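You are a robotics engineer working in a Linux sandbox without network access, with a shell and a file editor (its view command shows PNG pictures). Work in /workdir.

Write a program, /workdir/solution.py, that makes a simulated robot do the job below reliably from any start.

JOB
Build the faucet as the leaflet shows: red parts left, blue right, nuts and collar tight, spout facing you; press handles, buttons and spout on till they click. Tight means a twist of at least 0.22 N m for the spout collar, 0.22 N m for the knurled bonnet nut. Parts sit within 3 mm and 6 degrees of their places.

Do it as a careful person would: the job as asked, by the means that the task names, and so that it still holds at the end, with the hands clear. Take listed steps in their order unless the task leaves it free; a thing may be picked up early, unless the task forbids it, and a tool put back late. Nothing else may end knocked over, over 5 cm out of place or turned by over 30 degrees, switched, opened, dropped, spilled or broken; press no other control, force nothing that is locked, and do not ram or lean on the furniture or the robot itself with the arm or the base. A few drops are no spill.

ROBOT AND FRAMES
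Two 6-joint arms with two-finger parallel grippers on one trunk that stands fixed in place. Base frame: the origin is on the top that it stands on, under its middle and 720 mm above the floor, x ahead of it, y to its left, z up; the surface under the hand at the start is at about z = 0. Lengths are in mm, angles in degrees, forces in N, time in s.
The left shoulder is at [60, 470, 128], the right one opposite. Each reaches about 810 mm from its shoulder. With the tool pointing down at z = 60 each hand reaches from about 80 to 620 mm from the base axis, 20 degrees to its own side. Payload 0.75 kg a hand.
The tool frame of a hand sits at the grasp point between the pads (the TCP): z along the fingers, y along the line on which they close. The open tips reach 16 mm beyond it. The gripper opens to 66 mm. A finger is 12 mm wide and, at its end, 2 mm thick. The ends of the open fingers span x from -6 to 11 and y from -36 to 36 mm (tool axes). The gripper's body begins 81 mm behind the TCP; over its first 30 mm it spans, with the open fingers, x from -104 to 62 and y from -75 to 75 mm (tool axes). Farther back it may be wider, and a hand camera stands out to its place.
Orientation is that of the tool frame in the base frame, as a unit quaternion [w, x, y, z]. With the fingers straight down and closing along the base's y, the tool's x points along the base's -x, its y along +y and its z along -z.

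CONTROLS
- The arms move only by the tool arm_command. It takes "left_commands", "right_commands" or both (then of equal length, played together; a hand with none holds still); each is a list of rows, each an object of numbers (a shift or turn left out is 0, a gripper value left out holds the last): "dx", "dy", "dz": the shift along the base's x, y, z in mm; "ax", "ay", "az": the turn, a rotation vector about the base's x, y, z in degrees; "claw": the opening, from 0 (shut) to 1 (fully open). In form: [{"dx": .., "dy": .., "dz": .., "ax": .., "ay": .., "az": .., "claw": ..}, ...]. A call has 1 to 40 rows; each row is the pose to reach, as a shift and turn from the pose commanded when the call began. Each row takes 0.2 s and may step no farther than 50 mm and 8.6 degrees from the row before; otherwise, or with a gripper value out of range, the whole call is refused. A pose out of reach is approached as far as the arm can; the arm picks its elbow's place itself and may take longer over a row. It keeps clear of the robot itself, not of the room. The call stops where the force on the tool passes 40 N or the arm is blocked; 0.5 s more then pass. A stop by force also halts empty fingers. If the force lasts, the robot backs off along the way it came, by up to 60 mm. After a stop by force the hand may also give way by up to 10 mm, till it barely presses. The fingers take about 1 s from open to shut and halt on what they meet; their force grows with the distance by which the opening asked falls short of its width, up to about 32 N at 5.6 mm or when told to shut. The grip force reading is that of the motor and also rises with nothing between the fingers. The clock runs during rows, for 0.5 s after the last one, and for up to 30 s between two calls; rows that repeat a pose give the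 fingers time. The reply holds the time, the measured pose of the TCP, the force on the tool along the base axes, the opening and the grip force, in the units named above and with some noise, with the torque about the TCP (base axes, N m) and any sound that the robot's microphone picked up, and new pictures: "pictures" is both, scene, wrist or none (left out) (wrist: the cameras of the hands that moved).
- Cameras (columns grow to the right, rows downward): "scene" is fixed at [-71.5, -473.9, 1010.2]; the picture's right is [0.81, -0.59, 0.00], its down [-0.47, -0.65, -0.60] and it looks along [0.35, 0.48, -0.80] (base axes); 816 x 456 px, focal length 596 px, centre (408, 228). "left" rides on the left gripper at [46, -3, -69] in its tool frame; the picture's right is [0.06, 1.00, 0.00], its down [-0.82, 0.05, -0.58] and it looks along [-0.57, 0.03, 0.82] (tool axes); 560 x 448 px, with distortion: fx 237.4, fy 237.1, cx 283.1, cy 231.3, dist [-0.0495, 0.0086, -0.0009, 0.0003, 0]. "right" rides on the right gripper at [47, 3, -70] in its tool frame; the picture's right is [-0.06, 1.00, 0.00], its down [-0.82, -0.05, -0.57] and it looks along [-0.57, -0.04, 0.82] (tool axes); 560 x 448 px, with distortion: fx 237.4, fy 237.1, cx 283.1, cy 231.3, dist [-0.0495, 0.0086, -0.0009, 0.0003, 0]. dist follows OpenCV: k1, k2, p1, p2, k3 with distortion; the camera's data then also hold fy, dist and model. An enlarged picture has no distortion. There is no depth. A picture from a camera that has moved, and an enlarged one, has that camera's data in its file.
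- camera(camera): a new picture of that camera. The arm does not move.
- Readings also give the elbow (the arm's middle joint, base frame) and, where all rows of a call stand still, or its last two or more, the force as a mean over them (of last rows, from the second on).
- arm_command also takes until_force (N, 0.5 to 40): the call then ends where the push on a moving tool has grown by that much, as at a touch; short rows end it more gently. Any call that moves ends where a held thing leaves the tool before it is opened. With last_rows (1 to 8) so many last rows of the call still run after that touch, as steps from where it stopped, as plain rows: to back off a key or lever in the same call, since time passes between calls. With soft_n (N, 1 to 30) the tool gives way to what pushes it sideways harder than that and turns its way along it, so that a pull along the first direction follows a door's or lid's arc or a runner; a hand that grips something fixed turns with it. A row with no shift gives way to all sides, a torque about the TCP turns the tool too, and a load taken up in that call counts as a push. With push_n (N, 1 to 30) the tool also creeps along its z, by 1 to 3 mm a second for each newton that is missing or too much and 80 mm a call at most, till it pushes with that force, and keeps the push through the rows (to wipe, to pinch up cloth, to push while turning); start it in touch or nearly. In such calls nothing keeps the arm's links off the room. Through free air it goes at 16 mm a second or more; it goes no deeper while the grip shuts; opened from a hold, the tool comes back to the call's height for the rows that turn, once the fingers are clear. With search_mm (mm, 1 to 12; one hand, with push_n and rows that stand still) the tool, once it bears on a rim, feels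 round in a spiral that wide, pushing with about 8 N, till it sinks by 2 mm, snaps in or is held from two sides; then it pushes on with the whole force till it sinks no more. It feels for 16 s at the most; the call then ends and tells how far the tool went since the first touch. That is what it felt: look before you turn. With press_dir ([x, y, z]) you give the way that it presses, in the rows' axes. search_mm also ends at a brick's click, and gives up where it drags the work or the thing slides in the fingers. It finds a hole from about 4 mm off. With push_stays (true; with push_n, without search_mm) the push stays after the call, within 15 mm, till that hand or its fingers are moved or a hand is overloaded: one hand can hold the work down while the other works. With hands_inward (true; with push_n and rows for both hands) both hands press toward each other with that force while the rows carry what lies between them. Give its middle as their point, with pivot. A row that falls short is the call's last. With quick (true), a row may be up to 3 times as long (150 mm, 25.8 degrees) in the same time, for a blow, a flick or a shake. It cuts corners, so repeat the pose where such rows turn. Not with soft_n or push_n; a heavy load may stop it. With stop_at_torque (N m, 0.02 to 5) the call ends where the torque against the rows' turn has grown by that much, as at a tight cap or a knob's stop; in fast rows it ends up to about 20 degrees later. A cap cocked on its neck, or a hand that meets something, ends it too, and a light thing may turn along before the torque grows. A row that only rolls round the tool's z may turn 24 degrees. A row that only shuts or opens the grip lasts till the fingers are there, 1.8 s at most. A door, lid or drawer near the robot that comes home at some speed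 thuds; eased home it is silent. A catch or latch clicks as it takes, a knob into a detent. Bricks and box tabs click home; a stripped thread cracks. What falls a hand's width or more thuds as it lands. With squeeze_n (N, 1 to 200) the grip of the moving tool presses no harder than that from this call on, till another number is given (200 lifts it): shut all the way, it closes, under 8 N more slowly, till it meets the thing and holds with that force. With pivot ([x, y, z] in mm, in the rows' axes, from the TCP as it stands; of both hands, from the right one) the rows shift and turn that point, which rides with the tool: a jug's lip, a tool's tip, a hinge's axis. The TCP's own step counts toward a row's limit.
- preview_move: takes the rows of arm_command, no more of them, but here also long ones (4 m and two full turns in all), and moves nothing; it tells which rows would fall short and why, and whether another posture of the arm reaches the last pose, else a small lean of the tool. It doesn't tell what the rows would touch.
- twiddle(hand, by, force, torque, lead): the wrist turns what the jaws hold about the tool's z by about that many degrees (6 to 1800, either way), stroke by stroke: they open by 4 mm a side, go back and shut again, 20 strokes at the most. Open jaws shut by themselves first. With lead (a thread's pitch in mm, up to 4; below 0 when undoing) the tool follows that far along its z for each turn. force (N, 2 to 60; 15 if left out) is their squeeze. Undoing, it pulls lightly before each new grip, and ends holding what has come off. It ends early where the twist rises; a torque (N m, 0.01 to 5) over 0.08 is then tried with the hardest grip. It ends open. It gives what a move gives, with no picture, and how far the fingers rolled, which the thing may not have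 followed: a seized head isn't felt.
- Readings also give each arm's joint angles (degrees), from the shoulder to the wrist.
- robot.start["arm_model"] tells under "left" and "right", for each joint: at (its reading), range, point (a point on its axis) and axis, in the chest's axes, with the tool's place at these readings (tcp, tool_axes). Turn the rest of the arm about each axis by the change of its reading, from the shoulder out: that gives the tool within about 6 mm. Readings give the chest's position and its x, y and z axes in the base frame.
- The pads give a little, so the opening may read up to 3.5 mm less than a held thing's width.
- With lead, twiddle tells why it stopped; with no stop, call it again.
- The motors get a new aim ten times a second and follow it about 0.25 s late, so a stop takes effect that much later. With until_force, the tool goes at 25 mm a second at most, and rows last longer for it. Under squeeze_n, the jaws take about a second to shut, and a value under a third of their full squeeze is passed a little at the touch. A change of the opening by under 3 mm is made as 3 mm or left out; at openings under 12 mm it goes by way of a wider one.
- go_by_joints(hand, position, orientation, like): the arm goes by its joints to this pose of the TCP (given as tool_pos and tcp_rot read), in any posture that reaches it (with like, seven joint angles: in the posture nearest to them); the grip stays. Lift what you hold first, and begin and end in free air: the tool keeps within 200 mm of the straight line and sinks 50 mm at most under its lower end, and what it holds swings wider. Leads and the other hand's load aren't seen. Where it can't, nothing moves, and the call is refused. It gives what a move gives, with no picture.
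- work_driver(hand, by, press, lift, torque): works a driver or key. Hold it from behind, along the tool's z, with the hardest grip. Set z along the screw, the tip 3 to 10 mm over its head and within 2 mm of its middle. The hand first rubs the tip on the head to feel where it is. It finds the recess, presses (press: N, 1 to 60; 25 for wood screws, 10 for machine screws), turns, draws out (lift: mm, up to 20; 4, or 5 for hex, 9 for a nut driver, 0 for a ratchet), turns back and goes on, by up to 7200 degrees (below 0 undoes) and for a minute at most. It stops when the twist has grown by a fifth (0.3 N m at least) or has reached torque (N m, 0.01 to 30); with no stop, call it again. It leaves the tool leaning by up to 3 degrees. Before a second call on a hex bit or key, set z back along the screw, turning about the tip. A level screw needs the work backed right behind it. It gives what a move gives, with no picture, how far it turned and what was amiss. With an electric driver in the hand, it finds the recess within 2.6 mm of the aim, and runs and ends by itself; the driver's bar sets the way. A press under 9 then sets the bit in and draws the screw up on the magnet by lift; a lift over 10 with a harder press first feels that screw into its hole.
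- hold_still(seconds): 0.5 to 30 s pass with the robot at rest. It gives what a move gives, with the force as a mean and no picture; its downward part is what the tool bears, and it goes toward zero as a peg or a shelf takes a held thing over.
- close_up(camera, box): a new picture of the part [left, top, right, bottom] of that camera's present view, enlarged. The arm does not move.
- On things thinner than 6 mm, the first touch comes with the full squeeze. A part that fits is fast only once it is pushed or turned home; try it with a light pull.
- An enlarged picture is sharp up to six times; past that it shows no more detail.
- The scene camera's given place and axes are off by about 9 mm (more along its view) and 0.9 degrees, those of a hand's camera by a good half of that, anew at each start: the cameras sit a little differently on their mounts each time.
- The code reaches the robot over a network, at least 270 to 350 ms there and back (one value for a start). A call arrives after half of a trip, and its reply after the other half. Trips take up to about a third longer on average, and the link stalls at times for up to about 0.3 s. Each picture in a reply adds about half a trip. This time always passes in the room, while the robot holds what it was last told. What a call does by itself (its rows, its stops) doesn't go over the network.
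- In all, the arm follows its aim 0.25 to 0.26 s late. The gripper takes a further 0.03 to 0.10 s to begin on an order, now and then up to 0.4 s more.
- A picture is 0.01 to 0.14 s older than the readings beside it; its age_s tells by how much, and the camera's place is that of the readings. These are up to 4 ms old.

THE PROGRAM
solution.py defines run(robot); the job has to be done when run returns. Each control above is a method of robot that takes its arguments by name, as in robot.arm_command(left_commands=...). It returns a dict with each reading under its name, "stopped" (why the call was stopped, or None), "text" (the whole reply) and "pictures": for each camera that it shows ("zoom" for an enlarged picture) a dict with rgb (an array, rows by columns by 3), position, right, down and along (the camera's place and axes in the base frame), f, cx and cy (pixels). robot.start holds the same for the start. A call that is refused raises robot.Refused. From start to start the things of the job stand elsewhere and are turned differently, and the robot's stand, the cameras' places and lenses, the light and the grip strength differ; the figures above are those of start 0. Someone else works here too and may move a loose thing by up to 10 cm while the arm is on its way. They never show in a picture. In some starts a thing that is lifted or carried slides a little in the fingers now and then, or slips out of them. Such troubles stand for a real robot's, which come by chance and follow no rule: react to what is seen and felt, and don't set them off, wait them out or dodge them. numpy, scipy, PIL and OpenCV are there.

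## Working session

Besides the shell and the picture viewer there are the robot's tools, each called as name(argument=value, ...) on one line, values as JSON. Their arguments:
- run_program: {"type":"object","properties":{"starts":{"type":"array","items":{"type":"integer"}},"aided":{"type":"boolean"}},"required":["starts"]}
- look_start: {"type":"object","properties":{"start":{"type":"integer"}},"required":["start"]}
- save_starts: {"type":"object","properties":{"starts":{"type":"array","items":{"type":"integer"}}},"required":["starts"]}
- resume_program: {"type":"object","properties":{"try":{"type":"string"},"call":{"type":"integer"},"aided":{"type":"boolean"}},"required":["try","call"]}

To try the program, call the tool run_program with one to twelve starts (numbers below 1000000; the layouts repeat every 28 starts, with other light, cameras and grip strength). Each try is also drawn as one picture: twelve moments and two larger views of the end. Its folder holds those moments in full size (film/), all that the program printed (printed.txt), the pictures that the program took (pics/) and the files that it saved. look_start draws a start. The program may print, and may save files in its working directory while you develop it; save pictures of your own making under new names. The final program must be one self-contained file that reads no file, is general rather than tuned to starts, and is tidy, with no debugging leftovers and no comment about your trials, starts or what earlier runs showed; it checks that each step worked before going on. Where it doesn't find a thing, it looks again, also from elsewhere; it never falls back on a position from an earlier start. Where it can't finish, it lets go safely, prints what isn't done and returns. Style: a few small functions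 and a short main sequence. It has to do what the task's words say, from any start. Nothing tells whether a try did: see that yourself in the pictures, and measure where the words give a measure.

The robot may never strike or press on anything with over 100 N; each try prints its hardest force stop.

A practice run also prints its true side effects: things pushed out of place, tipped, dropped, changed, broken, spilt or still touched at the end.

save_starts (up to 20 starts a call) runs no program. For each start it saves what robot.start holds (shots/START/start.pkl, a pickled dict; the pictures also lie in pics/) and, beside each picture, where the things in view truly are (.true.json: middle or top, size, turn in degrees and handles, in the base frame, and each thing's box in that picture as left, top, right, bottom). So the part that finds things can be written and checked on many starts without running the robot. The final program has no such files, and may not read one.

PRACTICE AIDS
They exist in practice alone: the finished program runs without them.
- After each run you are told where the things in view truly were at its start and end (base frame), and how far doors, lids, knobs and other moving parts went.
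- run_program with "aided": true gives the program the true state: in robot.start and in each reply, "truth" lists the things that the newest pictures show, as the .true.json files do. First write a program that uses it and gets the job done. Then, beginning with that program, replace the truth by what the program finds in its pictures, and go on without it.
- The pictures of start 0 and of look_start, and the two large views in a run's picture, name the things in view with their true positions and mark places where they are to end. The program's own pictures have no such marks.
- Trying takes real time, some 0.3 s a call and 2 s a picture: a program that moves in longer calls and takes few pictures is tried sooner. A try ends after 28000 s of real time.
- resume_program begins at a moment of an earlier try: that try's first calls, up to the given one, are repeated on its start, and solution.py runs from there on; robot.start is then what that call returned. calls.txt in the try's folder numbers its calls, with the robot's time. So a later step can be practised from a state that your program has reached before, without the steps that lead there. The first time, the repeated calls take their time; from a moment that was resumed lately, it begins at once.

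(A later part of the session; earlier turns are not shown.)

```bash
cd /workdir/dev/src; cat a_geo.py b_view.py c_parts.py
```

```text
"""Builds the two-handle faucet of the leaflet with both arms. Lengths are in mm, angles in degrees.

Each arm calibrates itself on pictures of the base slab. The hand cameras then find the parts, and
every part is measured before it is gripped, again in the fingers, and once more where it was put.
"""
import functools
import itertools
from dataclasses import dataclass

import cv2
import numpy as np
from scipy.ndimage import gaussian_filter1d
from scipy.optimize import least_squares
from scipy.spatial import cKDTree
from scipy.spatial.transform import Rotation


class Trouble(Exception):
    """A step did not work."""


class Lost(Trouble):
    """A thing is not where it was thought to be."""

    def __init__(self, thing, what):
        super().__init__(f'the {thing.kind.name} {what}')
        self.thing = thing


# ---------------------------------------------------------------- poses (4 x 4)

inv, norm = np.linalg.inv, np.linalg.norm


def pose(place=(0, 0, 0), turn=(0, 0, 0)):
    result = np.eye(4)
    result[:3, :3] = cv2.Rodrigues(np.radians(np.array(turn, float)))[0]
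    result[:3, 3] = place
    return result


def about(axis, angle):
    return pose(turn=np.eye(3)['xyz'.index(axis)] * angle)


def raised(frame, height):
    return pose((0, 0, height)) @ frame


def carry(frame, points):
    return np.asarray(points, float) @ frame[:3, :3].T + frame[:3, 3]


def difference(goal, start):
    """The shift and the rotation vector, in base axes, that lead from one pose to another."""
    turn = Rotation.from_matrix(goal[:3, :3] @ start[:3, :3].T).as_rotvec(degrees=True)
    return np.r_[goal[:3, 3] - start[:3, 3], turn]


def moved(frame, step):
    result = pose(turn=step[3:]) @ frame
    result[:3, 3] = frame[:3, 3] + step[:3]
    return result


def strides(goal, start, shift, turn):
    """How many steps of at most a shift and a turn lie between two poses."""
    step = difference(goal, start)
    return int(max(norm(step[:3]) / shift, norm(step[3:]) / turn)) + 1


def heading(vector):
    return np.degrees(np.arctan2(vector[1], vector[0]))


def tilt(frame):
    return np.degrees(np.arccos(np.clip(frame[2, 2], -1, 1)))


def wrap(angle, period=360):
    return (angle + period / 2) % period - period / 2


def grid(*axes):
    return np.stack(np.meshgrid(*axes, indexing='ij'), -1).reshape(-1, len(axes))


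def box(low, high, step=8):
    """Points on the faces of a box."""
    points = grid(*(np.linspace(a, b, int((b - a) / step) + 2) for a, b in zip(low, high)))
    return points[((points == low) | (points == high)).any(1)]


def circle(radius, height, count=24):
    angle = np.arange(count) * 2 * np.pi / count
    return np.c_[radius * np.cos(angle), radius * np.sin(angle), np.full(count, height)]


def tube(radius, foot, top):
    """Points on a closed cylinder."""
    levels = [(radius, z) for z in np.linspace(foot, top, int((top - foot) / 8) + 2)]
    levels += [(r, top) for r in np.arange(2, radius, 8)]
    return np.vstack([circle(r, z, int(r * 0.8) + 4) for r, z in levels])


# ---------------------------------------------------------------- pictures and edge models

# A tint weighs red, green and blue so that a clear edge makes a step of about one, higher inside.
# Polished parts mirror what is round them, so any change of colour counts as their edge.
ANY = np.zeros(3)
LIGHT = np.array([1, 1, 1]) / 120
YELLOW = np.array([1, 1, 0]) / 80
COOL = np.array([-1, 0, 1]) / 20
CHROME = np.array([0, 0, 1]) / 35
RED = np.array([1, -0.8, -0.2]) / 35
BLUE = np.array([-1, 0, 1]) / 45
UP = np.array([0, 0, 1.0])


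def edges(points, tangents, tint, facing=UP):
    """Rows of point, tangent (inside on its left), tint and the side from which it can be seen."""
    return np.hstack([np.broadcast_to(a, np.shape(points)) for a in (points, tangents, tint, facing)])


def line(start, end, tint, count, facing=UP):
    start, end = np.array(start, float), np.array(end, float)
    points = start + np.outer(np.arange(count) + 0.5, end - start) / count
    return edges(points, (end - start) / norm(end - start), tint, facing)


def ring(radius, height, tint, x=0, y=0, count=36):
    points = circle(radius, height, count)
    return edges(points + (x, y, 0), np.cross(UP, points) / radius, tint)


def frame_of(x, y, half_x, half_y, tint, step, height=0):
    """The four sides of a level rectangle."""
    corners = np.array([(1, -1), (1, 1), (-1, 1), (-1, -1), (1, -1)]) * (half_x, half_y) + (x, y)
    return np.vstack([line((*a, height), (*b, height), tint, int(norm(b - a) / step))
                      for a, b in zip(corners, corners[1:])])


def unit(vectors):
    return vectors / (norm(vectors, axis=-1, keepdims=True) + 1e-9)


class Lathe:
    """The edge model of a turned part, from the corners (radius, height) of its section, counterclockwise."""

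    def __init__(self, *corners, grooves=(), upto=np.inf):
        self.corners, self.grooves, self.upto = np.array(corners, float), grooves, upto
        self.solid = np.zeros((320, 120), np.uint8)
        cv2.fillPoly(self.solid, [np.round(self.corners * 4).astype(np.int32) + (0, 2)], 1)
        self.solid = cv2.erode(self.solid, np.ones((3, 3)))

    def __call__(self, eye):
        sides = np.roll(self.corners, -1, 0) - self.corners
        normals = unit(sides[:, ::-1] * (1, -1))
        rows = [ring(radius, height, ANY) for radius, height in self.grooves]
        for (radius, height), side, before, after in zip(self.corners, sides, np.roll(normals, 1, 0), normals):
            rim = ring(radius + 1e-3, height, ANY, count=int(14 + 2 * radius))
            sight = np.c_[unit(rim[:, :2]) @ eye[:2] - radius, eye[2] - rim[:, 2]]
            first, second = sight @ before > 0, sight @ after > 0
            rows.append(rim[(radius > 0) & ((first != second) | first & (before @ after < 0.8))])
            reach = radius - after[1] * (eye[2] - height) / max(after[0], 1e-6)
            for sign in (1, -1) if after[0] > 0 and abs(reach) < 0.9 * norm(eye[:2]) and norm(side) > 2 else ():
                turn = about('z', heading(eye) + sign * np.degrees(np.arccos(reach / norm(eye[:2]))))
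                ends = carry(turn, [(radius, 0, height), (radius + side[0], 0, height + side[1])])
                rows.append(line(*ends, ANY, int(norm(side) / 2.5) + 1))
        rows = np.vstack(rows) * (np.arange(12) < 9)
        return rows[~self.hides(rows[:, :3], eye) & (rows[:, 2] < self.upto)]

    def hides(self, points, eye):
        probes = points[:, None] + unit(eye - points)[:, None] * np.arange(1, 70, 1.5)[:, None]
        cells = np.stack([norm(probes[..., :2], axis=2), probes[..., 2]], -1) * 4 + (0, 2)
        return sample(self.solid, cells).any(1)


def pipe(axis, radius, eye):
    """The outline of a bent tube from points along its middle."""
    tangents = unit(np.gradient(axis, axis=0))
    across = unit(np.cross(tangents, eye - axis))
    return np.vstack([edges(axis + side * across, tangents, ANY, 0) for side in (radius, -radius)])


def placed(model, frame):
    """An edge model moved to a pose."""
    def rows_from(eye):
        rows = model(carry(inv(frame), eye))
        turn = frame[:3, :3].T
        return np.hstack([carry(frame, rows[:, :3]), rows[:, 3:6] @ turn, rows[:, 6:9], rows[:, 9:] @ turn])
    return rows_from


class View:
    """A picture without distortion, with the pose of its camera and what the fingers leave free."""

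    def __init__(self, picture, eye):
        self.eye = eye
        self.focus = np.array([picture['f'], picture.get('fy', picture['f'])])
        self.centre = np.array([picture['cx'], picture['cy']]) - 0.5
        rgb = np.ascontiguousarray(picture['rgb'])
        if 'dist' in picture:
            matrix = np.r_[np.c_[np.diag(self.focus), self.centre], [[0, 0, 1]]]
            rgb = cv2.undistort(rgb, matrix, np.array(picture['dist'], float))
        self.rgb = rgb.astype(np.float32)
        self.free = np.ones(rgb.shape[:2], np.uint8)
        self.grain = min(np.sqrt(picture['f'] / 237), 2)

    def project(self, points):
        local = (points - self.eye[:3, 3]) @ self.eye[:3, :3]
        return local[..., :2] / np.maximum(local[..., 2:], 3) * self.focus + self.centre

    def cast(self, pixels, height):
        rays = np.c_[(pixels - self.centre) / self.focus, np.ones(len(pixels))] @ self.eye[:3, :3].T
        return self.eye[:3, 3] + rays * (height - self.eye[2, 3]) / np.minimum(rays[:, 2:], -0.05)

    def cover(self, points):
        cv2.fillPoly(self.free, [self.project(points).astype(np.int32)], 0)

    def shadow(self, clouds):
        """The pixels that some things take up."""
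        mask, points = np.zeros_like(self.free), np.vstack(clouds)
        for pixel, depth in zip(self.project(points).astype(int).tolist(), carry(inv(self.eye), points)[:, 2]):
            if depth > 40:
                cv2.circle(mask, pixel, int(8 * self.focus[0] / depth) + 1, 1, -1)
        return mask > 0

    def trace(self, model, frame):
        """The edges of a model that face the camera, their pixels and their outward normals."""
        rows = model(carry(inv(frame), self.eye[:3, 3]))
        sight = carry(inv(frame), self.eye[:3, 3]) - rows[:, :3]
        rows = rows[(sight * rows[:, 9:]).sum(1) >= 0]
        pixels = self.project(carry(frame, rows[:, :3]))
        along = self.project(carry(frame, rows[:, :3] + 0.1 * rows[:, 3:6])) - pixels
        normals = along[:, ::-1] * (-1, 1) / (norm(along, axis=1, keepdims=True) + 1e-9)
        return rows, pixels, normals


def sample(image, pixels):
    pixels = np.clip(pixels, -9, 9999).astype(np.float32)
    return cv2.remap(image, pixels[..., 0], pixels[..., 1], cv2.INTER_LINEAR)


def contrast(steps, tints):
    """How well some steps of colour suit the tints of their edges."""
    return (steps * tints).sum(-1) + ~tints.any(-1) * norm(steps, axis=-1) / 45


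def seek(view, model, frame, spread, rounds=5, count=1500):
    """The pose near frame, within a spread along and about its own axes, with the best contrast."""
    random = np.random.default_rng(0)
    mean, cover = np.zeros(6), np.diag(np.square(spread) + 1e-6)
    for _ in range(rounds):
        rows, pixels, normals = view.trace(model, frame @ pose(mean[:3], mean[3:]))
        steps = random.multivariate_normal(mean, cover, count)
        turns = Rotation.from_rotvec(steps[:, 3:], degrees=True).as_matrix()
        spots = view.project(carry(frame, rows[:, :3] @ turns.transpose(0, 2, 1) + steps[:, None, :3]))
        gap = np.clip(np.median(spots.std(0)) / 5, 1.5, 5 * view.grain)
        rgb = cv2.GaussianBlur(view.rgb, (0, 0), gap / 2)
        inner, outer = spots - gap * normals, spots + gap * normals
        values = contrast(sample(rgb, inner) - sample(rgb, outer), rows[:, 6:9])
        seen = sample(view.free, inner) * sample(view.free, outer)
        order = np.argsort(-(np.clip(values, -1, 1) * seen).sum(1))
        best = steps[order[:count // 100]]
        mean, cover = best[:3].mean(0), 0.5 * np.cov(best.T) + 0.12 * cover
    return frame @ pose(best[0, :3], best[0, 3:])


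def find_edges(view, rows, pixels, normals, reach):
    """How far along its normal each edge lies in the picture, whether it is clear, and in view."""
    offsets = np.arange(-reach - 3, reach + 3.1, 0.5)
    spots = pixels[:, None] + normals[:, None] * offsets[:, None] * view.grain
    values = sum(sample(view.rgb, spots + normals[:, None, ::-1] * (-aside, aside) * view.grain) for aside in (-1, 0, 1))
    slope = contrast(-gaussian_filter1d(values / 3, 2, axis=1, order=1), rows[:, None, 6:9])
    free = sample(view.free, spots).astype(np.float32)
    free = cv2.erode(free, np.ones((1, 9), np.uint8))
    peak = 6 + np.argmax((slope * free * (1 - 0.5 * (offsets / reach) ** 2))[:, 6:-6], 1)
    left, top, right = (slope[np.arange(len(peak)), peak + i] for i in (-1, 0, 1))
    fraction = np.clip((left - right) / np.minimum(left - 2 * top + right, -1e-9) / 2, -1, 1)
    seen = free[:, len(offsets) // 2] > 0
    return offsets[peak] + fraction / 2, seen & (top > 0.04) & (top >= np.maximum(left, right)), seen


class Fit:
    """A model's pose fitted to the edges in a view, starting within a spread of a guess."""

    def __init__(self, view, model, guess, spread, reaches=(10, 6, 4, 3, 2)):
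        prior, step = np.diag(1 / np.square(spread)), np.zeros(6)
        self.pose, self.share, self.count, self.weight = guess, 0, 0, prior
        for reach in reaches:
            rows, pixels, normals = view.trace(model, self.pose)
            offsets, clear, seen = find_edges(view, rows, pixels, normals, reach)
            if clear.sum() < 8:
                self.share = self.count = 0
                return
            nudged = [self.pose @ pose(d[:3], d[3:]) for d in np.eye(6) * 0.01]
            slopes = np.array([((view.project(carry(f, rows[:, :3])) - pixels) * normals).sum(1)
                               for f in nudged]).T * 100 / view.grain
            change = np.zeros(6)
            for scale in np.array([1, 0.5, 0.3, 0.25, 0.25]) * reach:
                trust = clear / (1 + ((offsets - slopes @ change) / scale) ** 2) / 1.5
                self.weight = slopes.T * trust @ slopes
                change = np.linalg.solve(self.weight + prior, slopes.T * trust @ offsets - prior @ step)
            step += change
            self.pose = self.pose @ pose(change[:3], change[3:])
        self.count = (clear & (abs(offsets - slopes @ change) < 1)).sum()
        self.share = self.count / max(seen.sum(), len(rows) / 3)

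    @property
    def score(self):
        return self.count * self.share


def locate(view, model, guess, spread, rounds=5):
    """The best of some fits within a spread of a guess."""
    found = seek(view, model, guess, spread, rounds)
    starts = (guess, (3, 2, 2)), (found, (4, 3, 2)), (found, (10, 6, 4, 3, 2))
    return max((Fit(view, model, start, np.add(spread, 0.01), reaches) for start, reaches in starts),
               key=lambda fit: fit.count)


# ---------------------------------------------------------------- the things

SLAB_HEIGHT, SIDE = 50, 100
SLAB_EDGES = np.vstack([
    frame_of(-46, SIDE, 8.35, 20.35, RED, 3), frame_of(-46, -SIDE, 8.35, 20.35, BLUE, 3),
    ring(10.8, 27, -YELLOW, y=SIDE), ring(8.85, 40, -YELLOW), ring(10.8, 27, -YELLOW, y=-SIDE)])
SLAB_RIM = frame_of(0, 0, 59.5, 169.2, COOL, 9)
SLAB_RIM[:, 9:] = np.cross(UP, SLAB_RIM[:, 3:6])
SLAB_CLOUD = np.vstack([box((-60, -170, -30), (60, 170, 0), 5), tube(15, 0, 40)]
                       + [box((-80, y - 20, -SLAB_HEIGHT), (80, y + 20, -29), 5) for y in (-140, 140)]
                       + [tube(15, 0, 27) + (0, y, 0) for y in (-SIDE, SIDE)])


def slab_edges(eye):
    return np.vstack([SLAB_EDGES, SLAB_RIM])


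def plate_edges(eye):
    """The plate's x axis points to its square end."""
    round_end = ring(27.4, 12, CHROME, x=-107, count=72)[20:53]
    corners = ring(11.4, 12, CHROME, x=123, y=16, count=40)[1:10], ring(11.4, 12, CHROME, x=123, y=-16, count=40)[31:]
    sides = [line((-105 * s, -27.4 * s, 12), (105 * s, -27.4 * s, 12), CHROME, 24) for s in (1, -1)]
    holes = [ring(15.7, 12, -CHROME, x=x, count=24) for x in (-SIDE, 0, SIDE)]
    return np.vstack([round_end, *corners, *sides, *holes, line((134.4, -15, 12), (134.4, 15, 12), CHROME, 6)])


COLLAR_EDGES = Lathe((14.7, 0), (20.5, 0), (20.5, 28), (14.7, 28))
NUT_EDGES = Lathe((14.5, 0), (18.6, 0), (18.4, 19), (8.9, 19), (8.9, 14.6), (14.5, 14.6))
DOME_EDGES = Lathe((19, 0), (24.8, 0), (24.4, 20), (23.5, 24.5), (21.3, 28.5), (17.7, 31), (12, 32), (9.2, 32),
                   (9.2, 27.5), (15, 25), (19, 18))
CARTRIDGE_EDGES = Lathe((0, 0), (9.2, 0), (10.2, 1), (10.2, 25.8), (8.45, 25.8), (8.45, 39.4), (5.85, 39.4),
                        (5.85, 64.5), (4.75, 66), (0, 66), grooves=((10.2, 5), (10.2, 19)))
BUTTON_EDGES = Lathe((0, 0), (6, 0), (6, 7.4), (10.55, 7.4), (10.55, 15.8), (7, 17.5), (0, 18.5))
HUB_EDGES = Lathe((0, 0), (12.6, 0), (12, 34), (6.5, 34), (6.5, 26), (0, 26))


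def handle_edges(eye):
    rows = np.vstack([pipe(carry(about('z', angle), grid(x, [0], [26])), radius, eye) for angle in (0, 90, 180, 270)
                      for x, radius in (((14, 16, 18, 20), 4.2), ((23.5, 25, 26.5), 5.9))])
    return np.vstack([HUB_EDGES(eye), rows[~HUB_EDGES.hides(rows[:, :3], eye)]])


def spout_axis(step):
    """The middle line of the spout, from the top of its sleeve to its outlet, which lies toward x."""
    arc, riser = np.arange(0, np.pi + 0.15, step / 55), np.arange(78, 154, step)
    x, z = np.r_[0 * riser, 55 - 55 * np.cos(arc)], np.r_[riser, 154.5 + 55 * np.sin(arc)]
    return np.c_[x, 0 * x, z]


SLEEVE_EDGES = Lathe((0, 29.5), (13.8, 29.5), (13.8, 69.5), (9, 79), (0, 79), upto=74)
OUTLET_EDGES = placed(Lathe((0, 0), (10.5, 0), (10.5, 16.5), (8.9, 16.5), (8.9, 30), (0, 30), upto=17), pose((110, 0, 126)))


def spout_edges(eye):
    return np.vstack([SLEEVE_EDGES(eye), OUTLET_EDGES(eye), pipe(spout_axis(4), 8.9, eye)])


def block_edges(eye):
    holes = [ring(radius, 22, -LIGHT, x, y, 12) for x, radius in ((-86, 10.5), (-23, 6)) for y in (-27.5, 27.5)]
    return np.vstack([frame_of(-55.5, 0, 54, 49.5, LIGHT, 8, 22), frame_of(82, 0, 26, 49.5, LIGHT, 8, 39), *holes])


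def leaflet_edges(eye):
    corners = (134, 210, 265), (0, 210, 0), (0, -210, 0), (134, -210, 265)
    return np.vstack([line(a, b, COOL, 30, (-1, 0, 0.5)) for a, b in zip(corners, corners[1:])])


@dataclass(eq=False)
class Kind:
    name: str
    colour: str
    mark: float             # height at which that shows
    cloud: np.ndarray
    edges: object
    width: float = 0        # what the opening reads when it is held
    grip: float = 0         # height at which the middle of the pads goes
    offset: float = 3.5     # of its axis along the tool's x
    spins: tuple = (0,)     # turns of the hand about its axis that suit it
    period: int = 15        # the least turn about its axis that makes no difference

    @property
    def height(self):
        return self.cloud[:, 2].max()

    @property
    def round(self):
        return self.period < 90


def cartridge(colour):
    return Kind(f'{colour} cartridge', colour, 14, np.vstack([tube(10, 0, 39), tube(6, 39, 66)]), CARTRIDGE_EDGES, 10.5, 52)


def button(colour):
    return Kind(f'{colour} button', colour, 14, np.vstack([tube(6, 0, 7), tube(10.5, 7, 18.5)]), BUTTON_EDGES, 19.3, 18)


PLATE = Kind('deck plate', 'grey', 12, box((-135, -28, 0), (135, 28, 12)), plate_edges, 55.2, 11, spins=(0, 180), period=360)
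COLLAR = Kind('collar', 'grey', 26, tube(21, 0, 28), COLLAR_EDGES, 40.3, 16, 0)
NUT = Kind('nut', 'brass', 14, tube(19, 0, 19), NUT_EDGES, 36.3, 13, 0)
DOME = Kind('dome', 'grey', 27, tube(24.5, 0, 32), DOME_EDGES, 48.1, 12)
HANDLE = Kind('handle', 'grey', 28, np.vstack([tube(12.5, 0, 34), box((-29, -5, 21), (29, 5, 31)), box((-5, -29, 21), (5, 29, 31))]),
              handle_edges, 26.3, 30, 4, (45,), 90)
RED_CARTRIDGE, BLUE_CARTRIDGE = cartridge('red'), cartridge('blue')
RED_BUTTON, BLUE_BUTTON = button('red'), button('blue')
SPOUT = Kind('spout', '', 0, np.vstack([tube(8, 0, 29), tube(14, 29, 72), tube(10.5, 126, 143) + (110, 0, 0)]
                                + [spout_axis(7) + 9 * d for d in np.r_[np.eye(3), -np.eye(3)]]),
             spout_edges, 17, 150, spins=(0, 180), period=360)
BLOCK = Kind('block', 'pale', 25, np.vstack([box((-110, -50, 0), (-2, 50, 22)), box((-2, -50, 0), (56, 50, 12)),
                                             box((56, -50, 0), (108, 50, 39))]), block_edges, period=360)
LEAFLET = Kind('leaflet', '', 0, np.array([(x + (134 - x) * z / 265, y, z) for x, y, z in
                                             grid((0, 193), range(-210, 211, 10), range(0, 271, 9))]), leaflet_edges)
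SOCKET = pose((83, 0, 10), (0, 0, -90)) @ about('y', 2)
KIT = (BLOCK, PLATE, RED_CARTRIDGE, BLUE_CARTRIDGE, RED_BUTTON, BLUE_BUTTON, NUT, NUT, COLLAR, DOME, DOME, HANDLE, HANDLE)


class Thing:
    def __init__(self, kind, frame):
        self.kind, self.pose, self.fitted = kind, frame, False

    def cloud(self):
        return carry(self.pose, self.kind.cloud)
```

```bash
cd /workdir/dev/src; cat d_arm.py e_world.py
```

```text
# ---------------------------------------------------------------- the arms

DOWN = about('y', 180)
UPPER_ARM, FOREARM, WRIST = np.array([60.0, 0, 300]), 300, 200
LOWEST, HIGHEST = np.array([-170, -98, 35, -165, 8, -168]), np.array([170, 66, 172, 165, 121, 168])
FULL_OPENING, TIP = 66, 16
FINGER_OUTLINE = np.array([(-2, -0.5, 17), (10, -0.5, 17), (10, 2, 17), (12.5, 14, -4), (15, 23, -21), (18, 37, -32),
                           (16, 42, -40), (9, 42, -48), (-8, 58, -61), (-28, 58, -66), (-28, 5, -66)])
FINGER = np.vstack([grid(np.linspace(-2 - 26 * t, 10 + 18 * t, 3 + int(4 * t)),
                         np.linspace(0, 3 + 30 * min(1.5 * t, 1), 2 + int(3 * t)), [TIP - 80 * t])
                    for t in np.linspace(0, 1, 11)])
HAND = np.vstack([box((-36, -76, -112), (32, 76, -80), 14), box((-105, -26, -142), (-30, 26, -98), 14),
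                  box((40, -12, -95), (66, 12, -58), 12), box((-32, -32, -230), (32, 32, -112), 22)])
ELBOW = grid((-30, 80), (-35, 35), (240, 325))
# How far off the readings may be: joint zeros, droop under gravity, camera mount, shoulder place.
ERROR_SPREAD = np.r_[1, 1, 1, 2.5, 2.5, 2.5, 0.01, 0.3, 0.3, 0.3, 0.3, 0.01, 6, 6, 6, 0.5, 0.5, 0.5, 1.5, 1.5, 1]


def forward(joints):
    """The tool's pose from the shoulder."""
    forearm = about('z', joints[0]) @ about('y', joints[1] + joints[2])
    tool = forearm @ about('z', joints[3]) @ about('y', joints[4]) @ about('z', joints[5])
    tool[:3, 3] = elbow(joints) + FOREARM * forearm[:3, 2] + WRIST * tool[:3, 2]
    return tool


def elbow(joints):
    return carry(about('z', joints[0]) @ about('y', joints[1]), UPPER_ARM)


def backward(tool):
    """The joint angles, elbow up, for a pose from the shoulder."""
    wrist = tool[:3, 3] - WRIST * tool[:3, 2]
    span, upper = norm(wrist), norm(UPPER_ARM)
    lean, up, down = np.degrees(np.arccos(np.clip(
        [wrist[2] / span, (upper ** 2 + span ** 2 - FOREARM ** 2) / (2 * upper * span),
         (FOREARM ** 2 + span ** 2 - upper ** 2) / (2 * FOREARM * span)], -1, 1)))
    shoulder = lean - up - heading(UPPER_ARM[::-2])
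    rest = about('y', -lean - down) @ about('z', -heading(wrist)) @ tool
    return np.array([heading(wrist), shoulder, lean + down - shoulder, heading(rest[:2, 2]), tilt(rest),
                     heading(rest[2, :2] * (-1, 1))])


def droop(joints):
    q = np.radians(joints)
    pitch = q[1] + q[2]
    return np.sin([0, q[1], pitch, q[3], pitch + q[4], 0])


def play(joints):
    """How far each joint trails its command by friction, which at the shoulder grows with the reach."""
    return np.array([0.08, 0.15 + norm(forward(joints)[:2, 3]) / 680, 0.42, 0.15, 0.15, 0.12])


def finger_edges(opening):
    strokes = (((11.6, 13.5, -4), (10.7, 1.6, 9.3), 14), ((8.4, 0, TIP), (0.5, 0, TIP), 6),
               ((-2.55, 0.27, 13), (-17.5, 4.3, -30), 20))
    rows = []
    for (start, end, count), side in itertools.product(strokes, (1, -1)):
        ends = (np.array([start, end]) + (0, opening / 2, 0)) * (1, side, 1)
        rows.append(line(*ends[::side], -LIGHT, count, facing=0))
    return np.vstack(rows)


class Link:
    """The robot's controls, keeping the newest readings and counting the clicks heard."""

    def __init__(self, robot):
        self.robot, self.readings, self.clicks = robot, robot.start, 0

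    def __call__(self, control, **arguments):
        try:
            reply = getattr(self.robot, control)(**arguments)
        except self.robot.Refused as refusal:
            raise Trouble(f'{control} was refused: {refusal}') from None
        if 'left_tool_pos' in reply:
            self.readings = reply
        self.clicks += 'snap' in str(reply.get('heard'))
        return reply


class Arm:
    """One arm with its camera. Poses are true ones, as far as the calibration in `error` knows."""

    def __init__(self, link, side):
        self.link, self.side, self.sign = link, side, 1 if side == 'left' else -1
        self.shoulder = np.add(link.readings['arm_model'][side]['point'][1], link.readings['chest position'])
        self.error = np.zeros(len(ERROR_SPREAD))
        self.sightings = []
        self.slack = np.zeros(6)
        self.load = self.hold = self.grip = None
        self.lens = {key: link.readings['pictures'][side][key] for key in ('f', 'cx', 'cy')}

    def reading(self, name):
        return np.array(self.link.readings[f'{self.side}_{name}'])

    def joints(self):
        """The joint angles as read, sharpened by the finer reading of the tool's place."""
        angles = np.delete(self.reading('joint angles'), 2)
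        angles[[0, 3, 5]] *= -self.sign
        tool = forward(angles)
        tool[:3, 3] = self.reading('tool_pos') - self.shoulder
        return angles + wrap(backward(tool) - angles)

    def tool(self, joints=None, error=None):
        joints = self.joints() if joints is None else joints
        error = self.error if error is None else error
        return pose(self.shoulder + error[18:]) @ forward(joints + error[:6] + error[6:12] * droop(joints))

    def mount(self, error=None):
        error = self.error if error is None else error
        usual = pose((47, -3 * self.sign, -70), (-1.05 * self.sign, -35.1, -3.35 * self.sign))
        return moved(usual @ about('z', 90), error[12:18])

    def joints_for(self, tool):
        joints = backward(pose(-self.shoulder - self.error[18:]) @ tool)
        return joints - self.error[:6] - self.error[6:12] * droop(joints)

    def reaches(self, tool):
        joints = self.joints_for(tool)
        return (joints > LOWEST).all() and (joints < HIGHEST).all()

    def load_pose(self):
        return self.tool() @ self.hold

    def opening(self):
        return float(self.reading('grip_width'))

    def body(self, tool, opening):
        """Points on the fingers, the hand, the forearm and the elbow."""
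        finger, joints = FINGER + (0, opening / 2, 0), self.joints_for(tool)
        upper = pose(self.shoulder) @ about('z', joints[0]) @ about('y', joints[1])
        forearm = np.linspace(carry(upper, UPPER_ARM), carry(tool, (0, 0, -WRIST)), 12)[2:] - (0, 0, 35)
        return np.vstack([carry(tool, np.vstack([finger, finger * (1, -1, 1), HAND])), forearm, carry(upper, ELBOW)])

    def send(self, steps, opening=None, **options):
        rows = [dict(zip(('dx', 'dy', 'dz', 'ax', 'ay', 'az'), map(float, step))) for step in steps]
        if opening is not None:
            for row in rows:
                row['claw'] = min(opening / FULL_OPENING, 1.0)
        return self.link('arm_command', **{f'{self.side}_commands': rows}, **options)

    def steer(self, stops, opening=None, **options):
        """Goes through joint angles, a row each, leading every joint by the play that its friction makes."""
        start, slack, lag = self.joints(), self.slack, play(stops[-1])
        aims = [start + slack]
        for before, joints in zip([start, *stops], stops):
            way = np.sign(joints - before)
            slack = np.where(abs(joints - before) > 0.04, way * np.maximum(lag, way * slack), slack)
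            count = strides(forward(joints + slack), forward(aims[-1]), 47, 8.2)
            aims.extend(np.linspace(aims[-1], joints + slack, count + 1)[1:])
        reply = self.send([difference(forward(aim), forward(aims[0])) for aim in aims[1:]], opening, **options)
        wound = np.clip(slack + stops[-1] - self.joints(), -lag - 0.6, lag + 0.6)
        self.slack = np.where(abs(self.joints() - start) < 0.12, wound, np.clip(slack, -lag, lag))
        return reply

    def slide(self, goal, pace=10, **options):
        """Goes straight to the goal."""
        start, end = forward(self.joints()), forward(self.joints_for(goal))
        shares = np.linspace(0, 1, strides(end, start, pace, 5) + 1)[1:]
        return self.steer([backward(moved(start, share * difference(end, start))) for share in shares], **options)

    def follow(self, route, pace, opening=None):
        """Goes through a list of joint angles."""
        stops = [self.joints()]
        for goal in route:
            for count in itertools.count(1):
                leg = np.linspace(stops[-1], goal, count + 1)
                tools = [forward(joints) for joints in leg]
                if all(strides(b, a, pace, 6.2) == 1 for a, b in zip(tools, tools[1:])):
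                    break
            stops.extend(leg[1:] if abs(goal - leg[0]).max() > 0.01 else [])
        for first in range(1, len(stops), 26):
            reply = self.steer(stops[first:first + 26], opening)
            if reply['stopped']:
                raise Trouble(f'the {self.side} arm was stopped: {reply["stopped"]}')

    def settle(self, start, goal, tolerance=1.3):
        """Comes to the goal from about the start in equal steps of every joint, so that none of them sticks."""
        joints = self.joints_for(goal)
        lead = self.joints_for(start) - joints
        lead[[0, 3, 5]] = np.where(lead[[0, 3, 5]] < -0.3, -1, 1) * (1.3, 2.0, 1.8)
        for _ in range(3):
            for rest in (1, 0.5, 0):
                self.follow([joints + rest * lead], 20 if rest == 1 else 4)
            if norm((inv(goal) @ self.tool())[:2, 3]) < tolerance:
                break

    def set_opening(self, opening, **options):
        return self.send([np.zeros(6)], opening, **options)

    def view(self, picture, masked=True, joints=None):
        tool = self.tool(joints)
        view = View(picture, tool @ self.mount())
        for side in (1, -1) if masked else ():
            view.cover(carry(tool, (FINGER_OUTLINE + (0, self.opening() / 2, 0)) * (1, side, 1)))
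        view.free[-20:] &= 'dist' not in picture
        return view

    def picture(self):
        return self.send([np.zeros(6)], pictures='wrist')['pictures'][self.side]

    def zoom(self, points, margin=14):
        """An enlarged view of the place where some points are."""
        local = carry(inv(self.tool() @ self.mount()), points)
        pixels = local[:, :2] / np.maximum(local[:, 2:], 3) * self.lens['f'] + (self.lens['cx'], self.lens['cy'])
        half = np.clip((np.ptp(pixels, axis=0) / 2 + margin).dot(np.diag([1, 1.25])).max(), 48, 270) * np.array([1, 0.8])
        middle = np.clip((pixels.min(0) + pixels.max(0)) / 2, half, (560, 448) - half)
        part = [int(v) for v in np.r_[middle - half, middle + half]]
        return self.view(self.link('close_up', camera=self.side, box=part)['pictures']['zoom'])


# ---------------------------------------------------------------- the workplace and ways through it

POST = np.vstack([tube(62, 0, 50), tube(52, 50, 110)] + [tube(32, z, z + 40) - (0.25 * (z - 110), 0, 0) for z in range(110, 600, 40)])
ARM_BASE = np.vstack([tube(102, 0, 20), tube(58, 20, 80), tube(48, 80, 170)])
WALL = grid(np.arange(-100, 760, 12), [0], np.arange(0, 620, 12))
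FENCE = grid([745], np.arange(-1000, 900, 12), np.arange(0, 620, 12))
UNKNOWN = grid(np.arange(120, 760, 12), np.arange(-800, 760, 12), [0])


class World:
    """The arms, the slab's pose and the things that have been found."""

    def __init__(self, robot):
        link = Link(robot)
        self.arms = [Arm(link, 'left'), Arm(link, 'right')]
        self.slab = None
        self.things, self.pictures = [], []
        self.wall = -585        # the table is known to be free this far to the right
        self.ceiling = 268      # the height of what may stand on it unseen

    def missing(self, wanted=KIT):
        kinds = [thing.kind for thing in self.things]
        return [kind for kind in dict.fromkeys(wanted) if kinds.count(kind) < KIT.count(kind)]

    def fixtures(self):
        clouds = [POST] + [ARM_BASE + arm.shoulder * (1, 1, 0) for arm in self.arms]
        return clouds if self.slab is None else clouds + [carry(self.slab, SLAB_CLOUD)]

    def obstacles(self, without=()):
        clouds = [FENCE, WALL + (0, self.wall, 0), *self.fixtures()]
        clouds += [thing.cloud() for thing in self.things if thing not in without]
        return cKDTree(np.vstack(clouds + [UNKNOWN + (0, 0, self.ceiling)] * bool(self.ceiling)))


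def clearance(obstacles, points, most=40):
    return min(obstacles.query(points, distance_upper_bound=most)[0].min(), most)


def overhead(arm, tool, height):
    """Joint angles that lift the tool to a height, drawn toward the shoulder as far as it has to be."""
    tool = raised(tool, max(height - tool[2, 3], 0))
    inward = (arm.shoulder - tool[:3, 3]) * (1, 1, 0)
    options = np.array([arm.joints_for(pose(share * inward) @ tool) for share in np.arange(0, 0.6, 0.02)])
    allowed = np.clip(options, LOWEST, HIGHEST)
    return allowed[np.argmin(norm(options - allowed, axis=1) + 0.1 * np.arange(len(options)))]


def fly(world, arm, goal, opening=None):
    """Takes the hand to a pose over the lowest way that is clear."""
    obstacles, start = world.obstacles([arm.load]), arm.tool()
    load = carry(arm.hold, arm.load.kind.cloud) if arm.load else np.zeros((0, 3))

    def room(tool):
        points = np.vstack([arm.body(tool, max(arm.opening(), opening or 0)), carry(tool, load)])
        return min(clearance(obstacles, points), points[:, 2].min())

    ends, choices = np.array([room(start), room(goal)]), []
    for height in (0, 130, 180, 240, 300, 350, 400, 460)[int(norm(difference(goal, start)[:2]) > 60):]:
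        route = [arm.joints(), overhead(arm, start, height), overhead(arm, goal, height), arm.joints_for(goal)]
        tools = [arm.tool(joints) for a, b in zip(route, route[1:])
                 for joints in np.linspace(a, b, int(abs(b - a).max() / 3) + 2)]
        away = np.array([[norm(tool[:3, 3] - end[:3, 3]) for end in (start, goal)] for tool in tools])
        needed = np.minimum((ends + away / 4).min(1), 30)
        choices.append((min(room(tool) - need for tool, need in zip(tools, needed)), route))
        if choices[-1][0] > -4:
            break
    arm.follow(max(choices, key=lambda choice: choice[0])[1][1:], 28 if arm.load else 32, opening)
    if norm(arm.tool()[:3, 3] - goal[:3, 3]) > 14:
        arm.slide(goal)


def park(world, arm):
    home = pose(arm.shoulder * (1, 1, 0) + (280, -20 * arm.sign, 350)) @ DOWN
    fly(world, arm, home)


def travel(world, arm, goal, opening=None):
    for other in world.arms:
        if other is not arm and other.sign * other.tool()[1, 3] < 380:
            park(world, other)
    fly(world, arm, goal, opening)


def viewpoint(world, arm, target, distance, out=0, aside=0, roll=0):
    """A free pose from which the camera has the target above the fingers, near the leans asked for."""
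    bearing, obstacles = about('z', heading(target - arm.shoulder)), world.obstacles()
    sight = arm.mount()[:3, 3], np.array([-0.17, 0, 0.985])
    changes = grid(np.arange(-20, 71, 10), (0, -15, 15), (0, -30, 30, -60, 60, -90, 90), (1, 1.2, 1.45, 1.75, 2.1, 2.5))
    for more, side, turn, scale in changes[np.argsort(abs(changes - (0, 0, 0, 1)) @ (1, 1, 0.3, 70))]:
        tool = bearing @ about('y', -out - more + 10) @ about('x', aside + side) @ DOWN @ about('z', roll + turn)
        tool[:3, 3] = target - carry(tool, sight[0] + sight[1] * distance * scale)
        if arm.reaches(tool) and tool[2, 3] > world.ceiling + 32:
            points = arm.body(tool, FULL_OPENING)
            if clearance(obstacles, points) > 28 and points[:, 2].min() > 30:
                return tool
    raise Trouble(f'no place to look from at {np.round(target)}')
```

```bash
cd /workdir/dev/src; cat f_calib.py g_find.py
```

```text
# ---------------------------------------------------------------- calibration

def note_sighting(arm, view, fit, joints, floor):
    """Keeps the pose in the camera of the slab, or of the fingers if no joint angles are given."""
    spread = inv(fit.weight + 1e-3 * np.eye(6)) + np.diag(np.square(floor))
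    arm.sightings.append((joints, inv(view.eye) @ fit.pose, np.linalg.cholesky(inv(spread)).T))


def calibrate(world):
    """Fits both arms' errors and the slab's place to all sightings."""
    def misses(values):
        slab = pose((*values[:2], SLAB_HEIGHT), (0, 0, values[2]))
        result = [(values[:3] - (290, 0, 0)) / (50, 500, 5)]
        for arm, error in zip(world.arms, values[3:].reshape(2, -1)):
            result.append(error / ERROR_SPREAD)
            for joints, seen, weight in arm.sightings:
                found = arm.mount(error) @ seen
                if joints is not None:
                    found = inv(slab) @ arm.tool(joints, error) @ found
                result.append(weight @ difference(found, pose()))
        return np.concatenate(result)

    start = np.r_[(290, 0) if world.slab is None else world.slab[:2, 3], 0, world.arms[0].error, world.arms[1].error]
    values = least_squares(misses, start, loss='soft_l1', f_scale=2, x_scale='jac', max_nfev=8).x
    world.slab = pose((*values[:2], SLAB_HEIGHT), (0, 0, values[2]))
    for arm, error in zip(world.arms, values[3:].reshape(2, -1)):
        arm.error = error


def sight_fingers(arm, picture):
    view, rows = arm.view(picture, masked=False), finger_edges(arm.opening())
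    guess = seek(view, lambda eye: rows, arm.tool(), (6, 6, 8, 0, 0, 0))
    fit = Fit(view, lambda eye: rows, guess, (6, 6, 6, 0.4, 0.4, 0.4))
    if fit.share > 0.5:
        note_sighting(arm, view, fit, None, (0.5, 0.3, 0.5, 0.5, 0.5, 0.5))
        arm.error[12:15] = (inv(fit.pose) @ view.eye)[:3, 3] - arm.mount(0 * arm.error)[:3, 3]
    return fit.share > 0.5


def sight_slab(world, arm, picture):
    view = arm.view(picture)
    known = sum(joints is not None for joints, _, _ in arm.sightings)
    guess = world.slab if known else spot_slab(view)
    scale = 1 if known < 3 else 0.3
    guess = seek(view, slab_edges, guess, np.array([12, 12, 12, 3, 3, 2.5]) * scale, rounds=7)
    fit = Fit(view, slab_edges, guess, (20, 20, 20, 5, 5, 5))
    good = fit.share > 0.42 and fit.count > 70
    if good:
        note_sighting(arm, view, fit, arm.joints(), (0.2, 0.2, 0.2, 0.04, 0.04, 0.04))
        calibrate(world)
    return good


def study_slab(world, arm, looks):
    """Takes sightings of the slab: each look is a place along it, a distance, two leans and a roll."""
    for along, distance, out, aside, roll in looks:
        target = np.array([290, 60 * arm.sign - 60 + along, SLAB_HEIGHT]) if world.slab is None \
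            else carry(world.slab, (-10, along * arm.sign, 0))
        travel(world, arm, viewpoint(world, arm, target, distance, out, aside * arm.sign, roll * arm.sign))
        picture = arm.picture()
        if sum(joints is None for joints, _, _ in arm.sightings) < 2:
            sight_fingers(arm, picture)
        sight_slab(world, arm, picture)
        world.pictures.append((arm, arm.joints(), picture))


HIGH_LOOKS = ((0, 370, 10, 0, -45), (0, 370, 10, -15, 40), (30, 370, 20, 15, -110), (0, 370, 25, 0, 110))
LOW_LOOKS = ((50, 200, 10, 0, -40), (0, 220, 10, 20, 60), (0, 200, 20, -20, -130), (-50, 200, 10, 0, 10),
             (50, 220, -10, 0, 130))


# ---------------------------------------------------------------- finding things

PLACES = grid(range(0, 561, 40), range(-800, 701, 40), [15])


def table_pixels(view, wall):
    """The pixels that look down on the working part of the table."""
    places = view.cast(grid(range(448), range(560))[:, ::-1], 15).reshape(448, 560, 3)
    steep = norm(places - view.eye[:3, 3], axis=2) < 1.75 * view.eye[2, 3]
    return steep & (view.free > 0) & ((places > (-80, wall, 0)) & (places < (650, 770, 99))).all(2)


def colours(view):
    """Which pixels are pale, red, blue, grey or brass, judged against the wood of the table round them."""
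    red, green, blue = np.log(cv2.GaussianBlur(view.rgb, (0, 0), 0.7) + 8).transpose(2, 0, 1)
    shades = np.dstack([red - blue, 0.58 * red - green + 0.42 * blue, green])
    wood = (abs(red - blue - 0.6) < 0.35) & table_pixels(view, -1000)
    shades -= np.median(shades[wood], axis=0) if wood.any() else (0.55, 0, 4.5)
    wood = (wood & (abs(shades) < (0.22, 0.06, 0.7)).all(2)).astype(np.float32)
    shades -= cv2.blur(shades * wood[..., None], (171, 171)) / (cv2.blur(wood, (171, 171))[..., None] + 0.05)
    warm, pink, light = shades.transpose(2, 0, 1)
    return {'pale': (light > 0.3) & (warm > -0.42), 'red': (pink > 0.18) & (warm > -0.1), 'blue': warm < -1.0,
            'grey': (abs(warm + 0.6) < 0.32) & (abs(pink) < 0.1),
            'brass': ((pink < -0.08) | (light > 0.4)) & (warm > -0.3)}


def spot_slab(view):
    x, y = np.arange(150, 430, 4.0), np.arange(-560, 400, 4.0)
    pixels = view.project(grid(x, y, [SLAB_HEIGHT])).reshape(len(x), len(y), 2)
    flat = {name: sample((mask * view.free).astype(np.float32), pixels) for name, mask in colours(view).items()}
    score = cv2.blur(flat['grey'], (85, 30))
    for name, side in (('red', SIDE), ('blue', -SIDE)):
        label = cv2.dilate(cv2.blur(flat[name], (8, 3)), np.ones((5, 7)))
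        score = score + np.roll(cv2.GaussianBlur(label, (0, 0), 2), (11, -side // 4), (0, 1))
    row, column = np.unravel_index(score.argmax(), score.shape)
    return pose((x[row], y[column], SLAB_HEIGHT))


def free_width(world, view):
    """How far to the right the table is seen to go on."""
    y = np.arange(world.wall, -1100, -10)
    pixels = view.project(grid(range(150, 700, 10), y, [0])).reshape(-1, len(y), 2)
    seen = sample(view.free, pixels)
    wood = seen * sample(1 - colours(view)['grey'].astype(np.uint8), pixels)
    return y[max(np.argmin(np.r_[wood.sum(0) > np.maximum(0.6 * seen.sum(0), 12), False]) - 1, 0)]


def in_sight(eye, view):
    """Which places on the table a camera with the picture frame of a view would show well from a pose."""
    local = carry(inv(eye), PLACES)
    pixels = local[:, :2] / np.maximum(local[:, 2:], 3) * view.focus + view.centre
    roomy = cv2.erode(view.free, np.ones((41, 41)), borderValue=0)
    return (sample(roomy, pixels[None])[0] > 0) & (norm(local, axis=1) < 1.45 * eye[2, 3])


def patches(mask, frame):
    """The pixels of each patch in a mask, and whether it lies wholly within a frame."""
    count, labels = cv2.connectedComponents(cv2.dilate(mask.astype(np.uint8), np.ones((5, 5))))
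    inner = cv2.erode(frame.astype(np.uint8), np.ones((7, 7)), borderValue=0) > 0
    pieces = sorted((mask & (labels == label) for label in range(1, count)), key=np.sum, reverse=True)
    return [(np.argwhere(piece)[:, ::-1], inner[piece].all()) for piece in pieces if piece.sum() > 15]


def ground(world, place, without=None):
    """The height of what a thing at a place would stand on."""
    clouds = [thing.cloud() for thing in world.things if thing.kind in (PLATE, BLOCK) and thing is not without]
    points = np.vstack(clouds + [carry(world.slab, box((-60, -170, -1), (60, 170, 0)))])
    return points[norm(points[:, :2] - place[:2], axis=1) < 5.7, 2].max(initial=0)


def grounded(world, eye, frame):
    """A pose moved along the line of sight to where the thing would stand on something."""
    sight = frame[:3, 3] - eye[:3, 3]
    options = [pose(sight * (level - frame[2, 3]) / sight[2]) @ frame for level in range(64)]
    return min(options, key=lambda option: 8 * abs(ground(world, option[:3, 3]) - option[2, 3])
               + abs(option[2, 3] - frame[2, 3]))


def guesses(view, kind, pixels):
    """Poses of a thing that would suit a patch of pixels."""
    centre, sides, angle = cv2.minAreaRect(view.cast(pixels, kind.mark)[:, :2].astype(np.float32))
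    length, width = np.ptp(kind.cloud[:, :2], axis=0)
    if length < 100:
        return [pose((*centre, 0))] if 0.5 * length < max(sides) < length + 30 and min(sides) > 0.3 * width else []
    return [pose((*centre, 0), (0, 0, angle + 90 * quarter)) @ pose((end * (length - sides[quarter % 2]) / 2, 0, 0))
            for quarter in range(4) for end in (1, -1)
            if 90 < sides[quarter % 2] < length + 50 and -12 < sides[1 - quarter % 2] - width < 40]


def identify(arm, tries):
    """The best supported of some kinds and poses in an enlarged picture, as a kind and a fit, or None."""
    view = arm.zoom(np.vstack([carry(guess, kind.cloud) for kind, guess in tries]))
    fits = [(kind, locate(view, kind.edges, guess, (7, 7, 3, 0, 0, {15: 0, 90: 25, 360: 2}[kind.period])))
            for kind, guess in tries]
    return max((result for result in fits if result[1].share > 0.37), key=lambda result: result[1].score, default=None)


def add_thing(world, kind, frame):
    twins = [thing for thing in world.things if thing.kind is kind and not thing.fitted]
    if kind in world.missing() and all(norm(twin.pose[:2, 3] - frame[:2, 3]) > 45 for twin in twins):
        world.things += [Thing(kind, frame)] + [Thing(SPOUT, frame @ SOCKET)] * (kind is BLOCK)


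def scan(world, arm, wanted):
    """Adds the things in a new picture to the world, and returns the places that need no other look."""
    view = arm.view(arm.picture())
    world.wall = free_width(world, view)
    table, done = table_pixels(view, world.wall + 15), in_sight(view.eye, view)
    for colour, mask in colours(view).items():
        flat = (PLATE, BLOCK) * (colour in ('red', 'blue'))
        hidden = view.shadow(world.fixtures() + [thing.cloud() for thing in world.things if thing.kind not in flat])
        for pixels, whole in patches(mask & table & ~hidden, table):
            tries = [(kind, guess) for kind in dict.fromkeys(KIT) if kind.colour == colour
                     for guess in guesses(view, kind, pixels)]
            if any(kind in world.missing(wanted) for kind, _ in tries):
                found = whole and identify(arm, tries)
                if found:
                    add_thing(world, found[0], grounded(world, view.eye, found[1].pose))
                else:
                    done &= cKDTree(view.cast(pixels, 15)).query(PLACES)[0] > 50
    return done & (sample(hidden.astype(np.uint8), view.project(PLACES)[None])[0] == 0)


def lookouts(world):
    """Poses of either hand high over the table, each with the places that it would show."""
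    found = []
    for arm in world.arms:
        view = arm.view(arm.link.robot.start['pictures'][arm.side])
        for bearing, reach, lean, roll in grid(range(-120, 121, 20), (180, 280, 380, 460), (-20, 0, 20), range(-140, 141, 70)):
            tool = pose(arm.shoulder * (1, 1, 0), (0, 0, bearing)) @ pose((reach, 0, 290), (0, lean, 0)) @ DOWN @ about('z', roll)
            if arm.reaches(tool) and arm.sign * tool[1, 3] > -80:
                found.append((arm, tool, in_sight(tool @ arm.mount(), view)))
    return found


def search(world, wanted, near=None, looks=16):
    """Looks over the table till nothing wanted is missing, always from where most new places are seen."""
    options, obstacles = lookouts(world), world.obstacles()
    interest = 1.0 * (obstacles.query(PLACES)[0] > 15)
    if near is not None:
        interest *= 0.03 + np.exp(-(norm(PLACES[:, :2] - near[:2], axis=1) / 130) ** 2)
    for _ in range(looks):
        if not world.missing(wanted):
            break
        world.ceiling = 235 if BLOCK in world.missing() else 110
        obstacles, hands = world.obstacles(), {arm: arm.tool() for arm in world.arms}
        options.sort(key=lambda option: interest @ (option[2] & (PLACES[:, 1] > world.wall))
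                     / (3 + norm(difference(option[1], hands[option[0]]) / (400, 400, 400, 150, 150, 150))))
        while clearance(obstacles, options[-1][0].body(options[-1][1], FULL_OPENING)) < 30:
            options.pop()
        arm, tool, expected = options.pop()
        travel(world, arm, tool, FULL_OPENING)
        interest = interest * np.where(scan(world, arm, wanted), 0.02, np.where(expected, 0.4, 1))
    world.ceiling = 0


def survey(world):
    """Calibrates the arms from high up and finds the tall things, then does so from near by and finds all."""
    for looks, wanted in ((HIGH_LOOKS, [BLOCK]), (LOW_LOOKS, KIT)):
        for arm in world.arms[::-1]:
            study_slab(world, arm, looks)
        fits = []
        for arm, joints, picture in world.pictures:
            view = arm.view(picture, joints=joints)
            world.wall = free_width(world, view)
            fits.append(locate(view, leaflet_edges, pose((490, world.slab[1, 3], 0)), (35, 50, 0, 0, 0, 3)))
        world.things = [Thing(LEAFLET, max(fits, key=lambda fit: fit.count).pose)]
        search(world, wanted, world.slab[:3, 3] - (0, 280, 0) if looks is HIGH_LOOKS else None)
```

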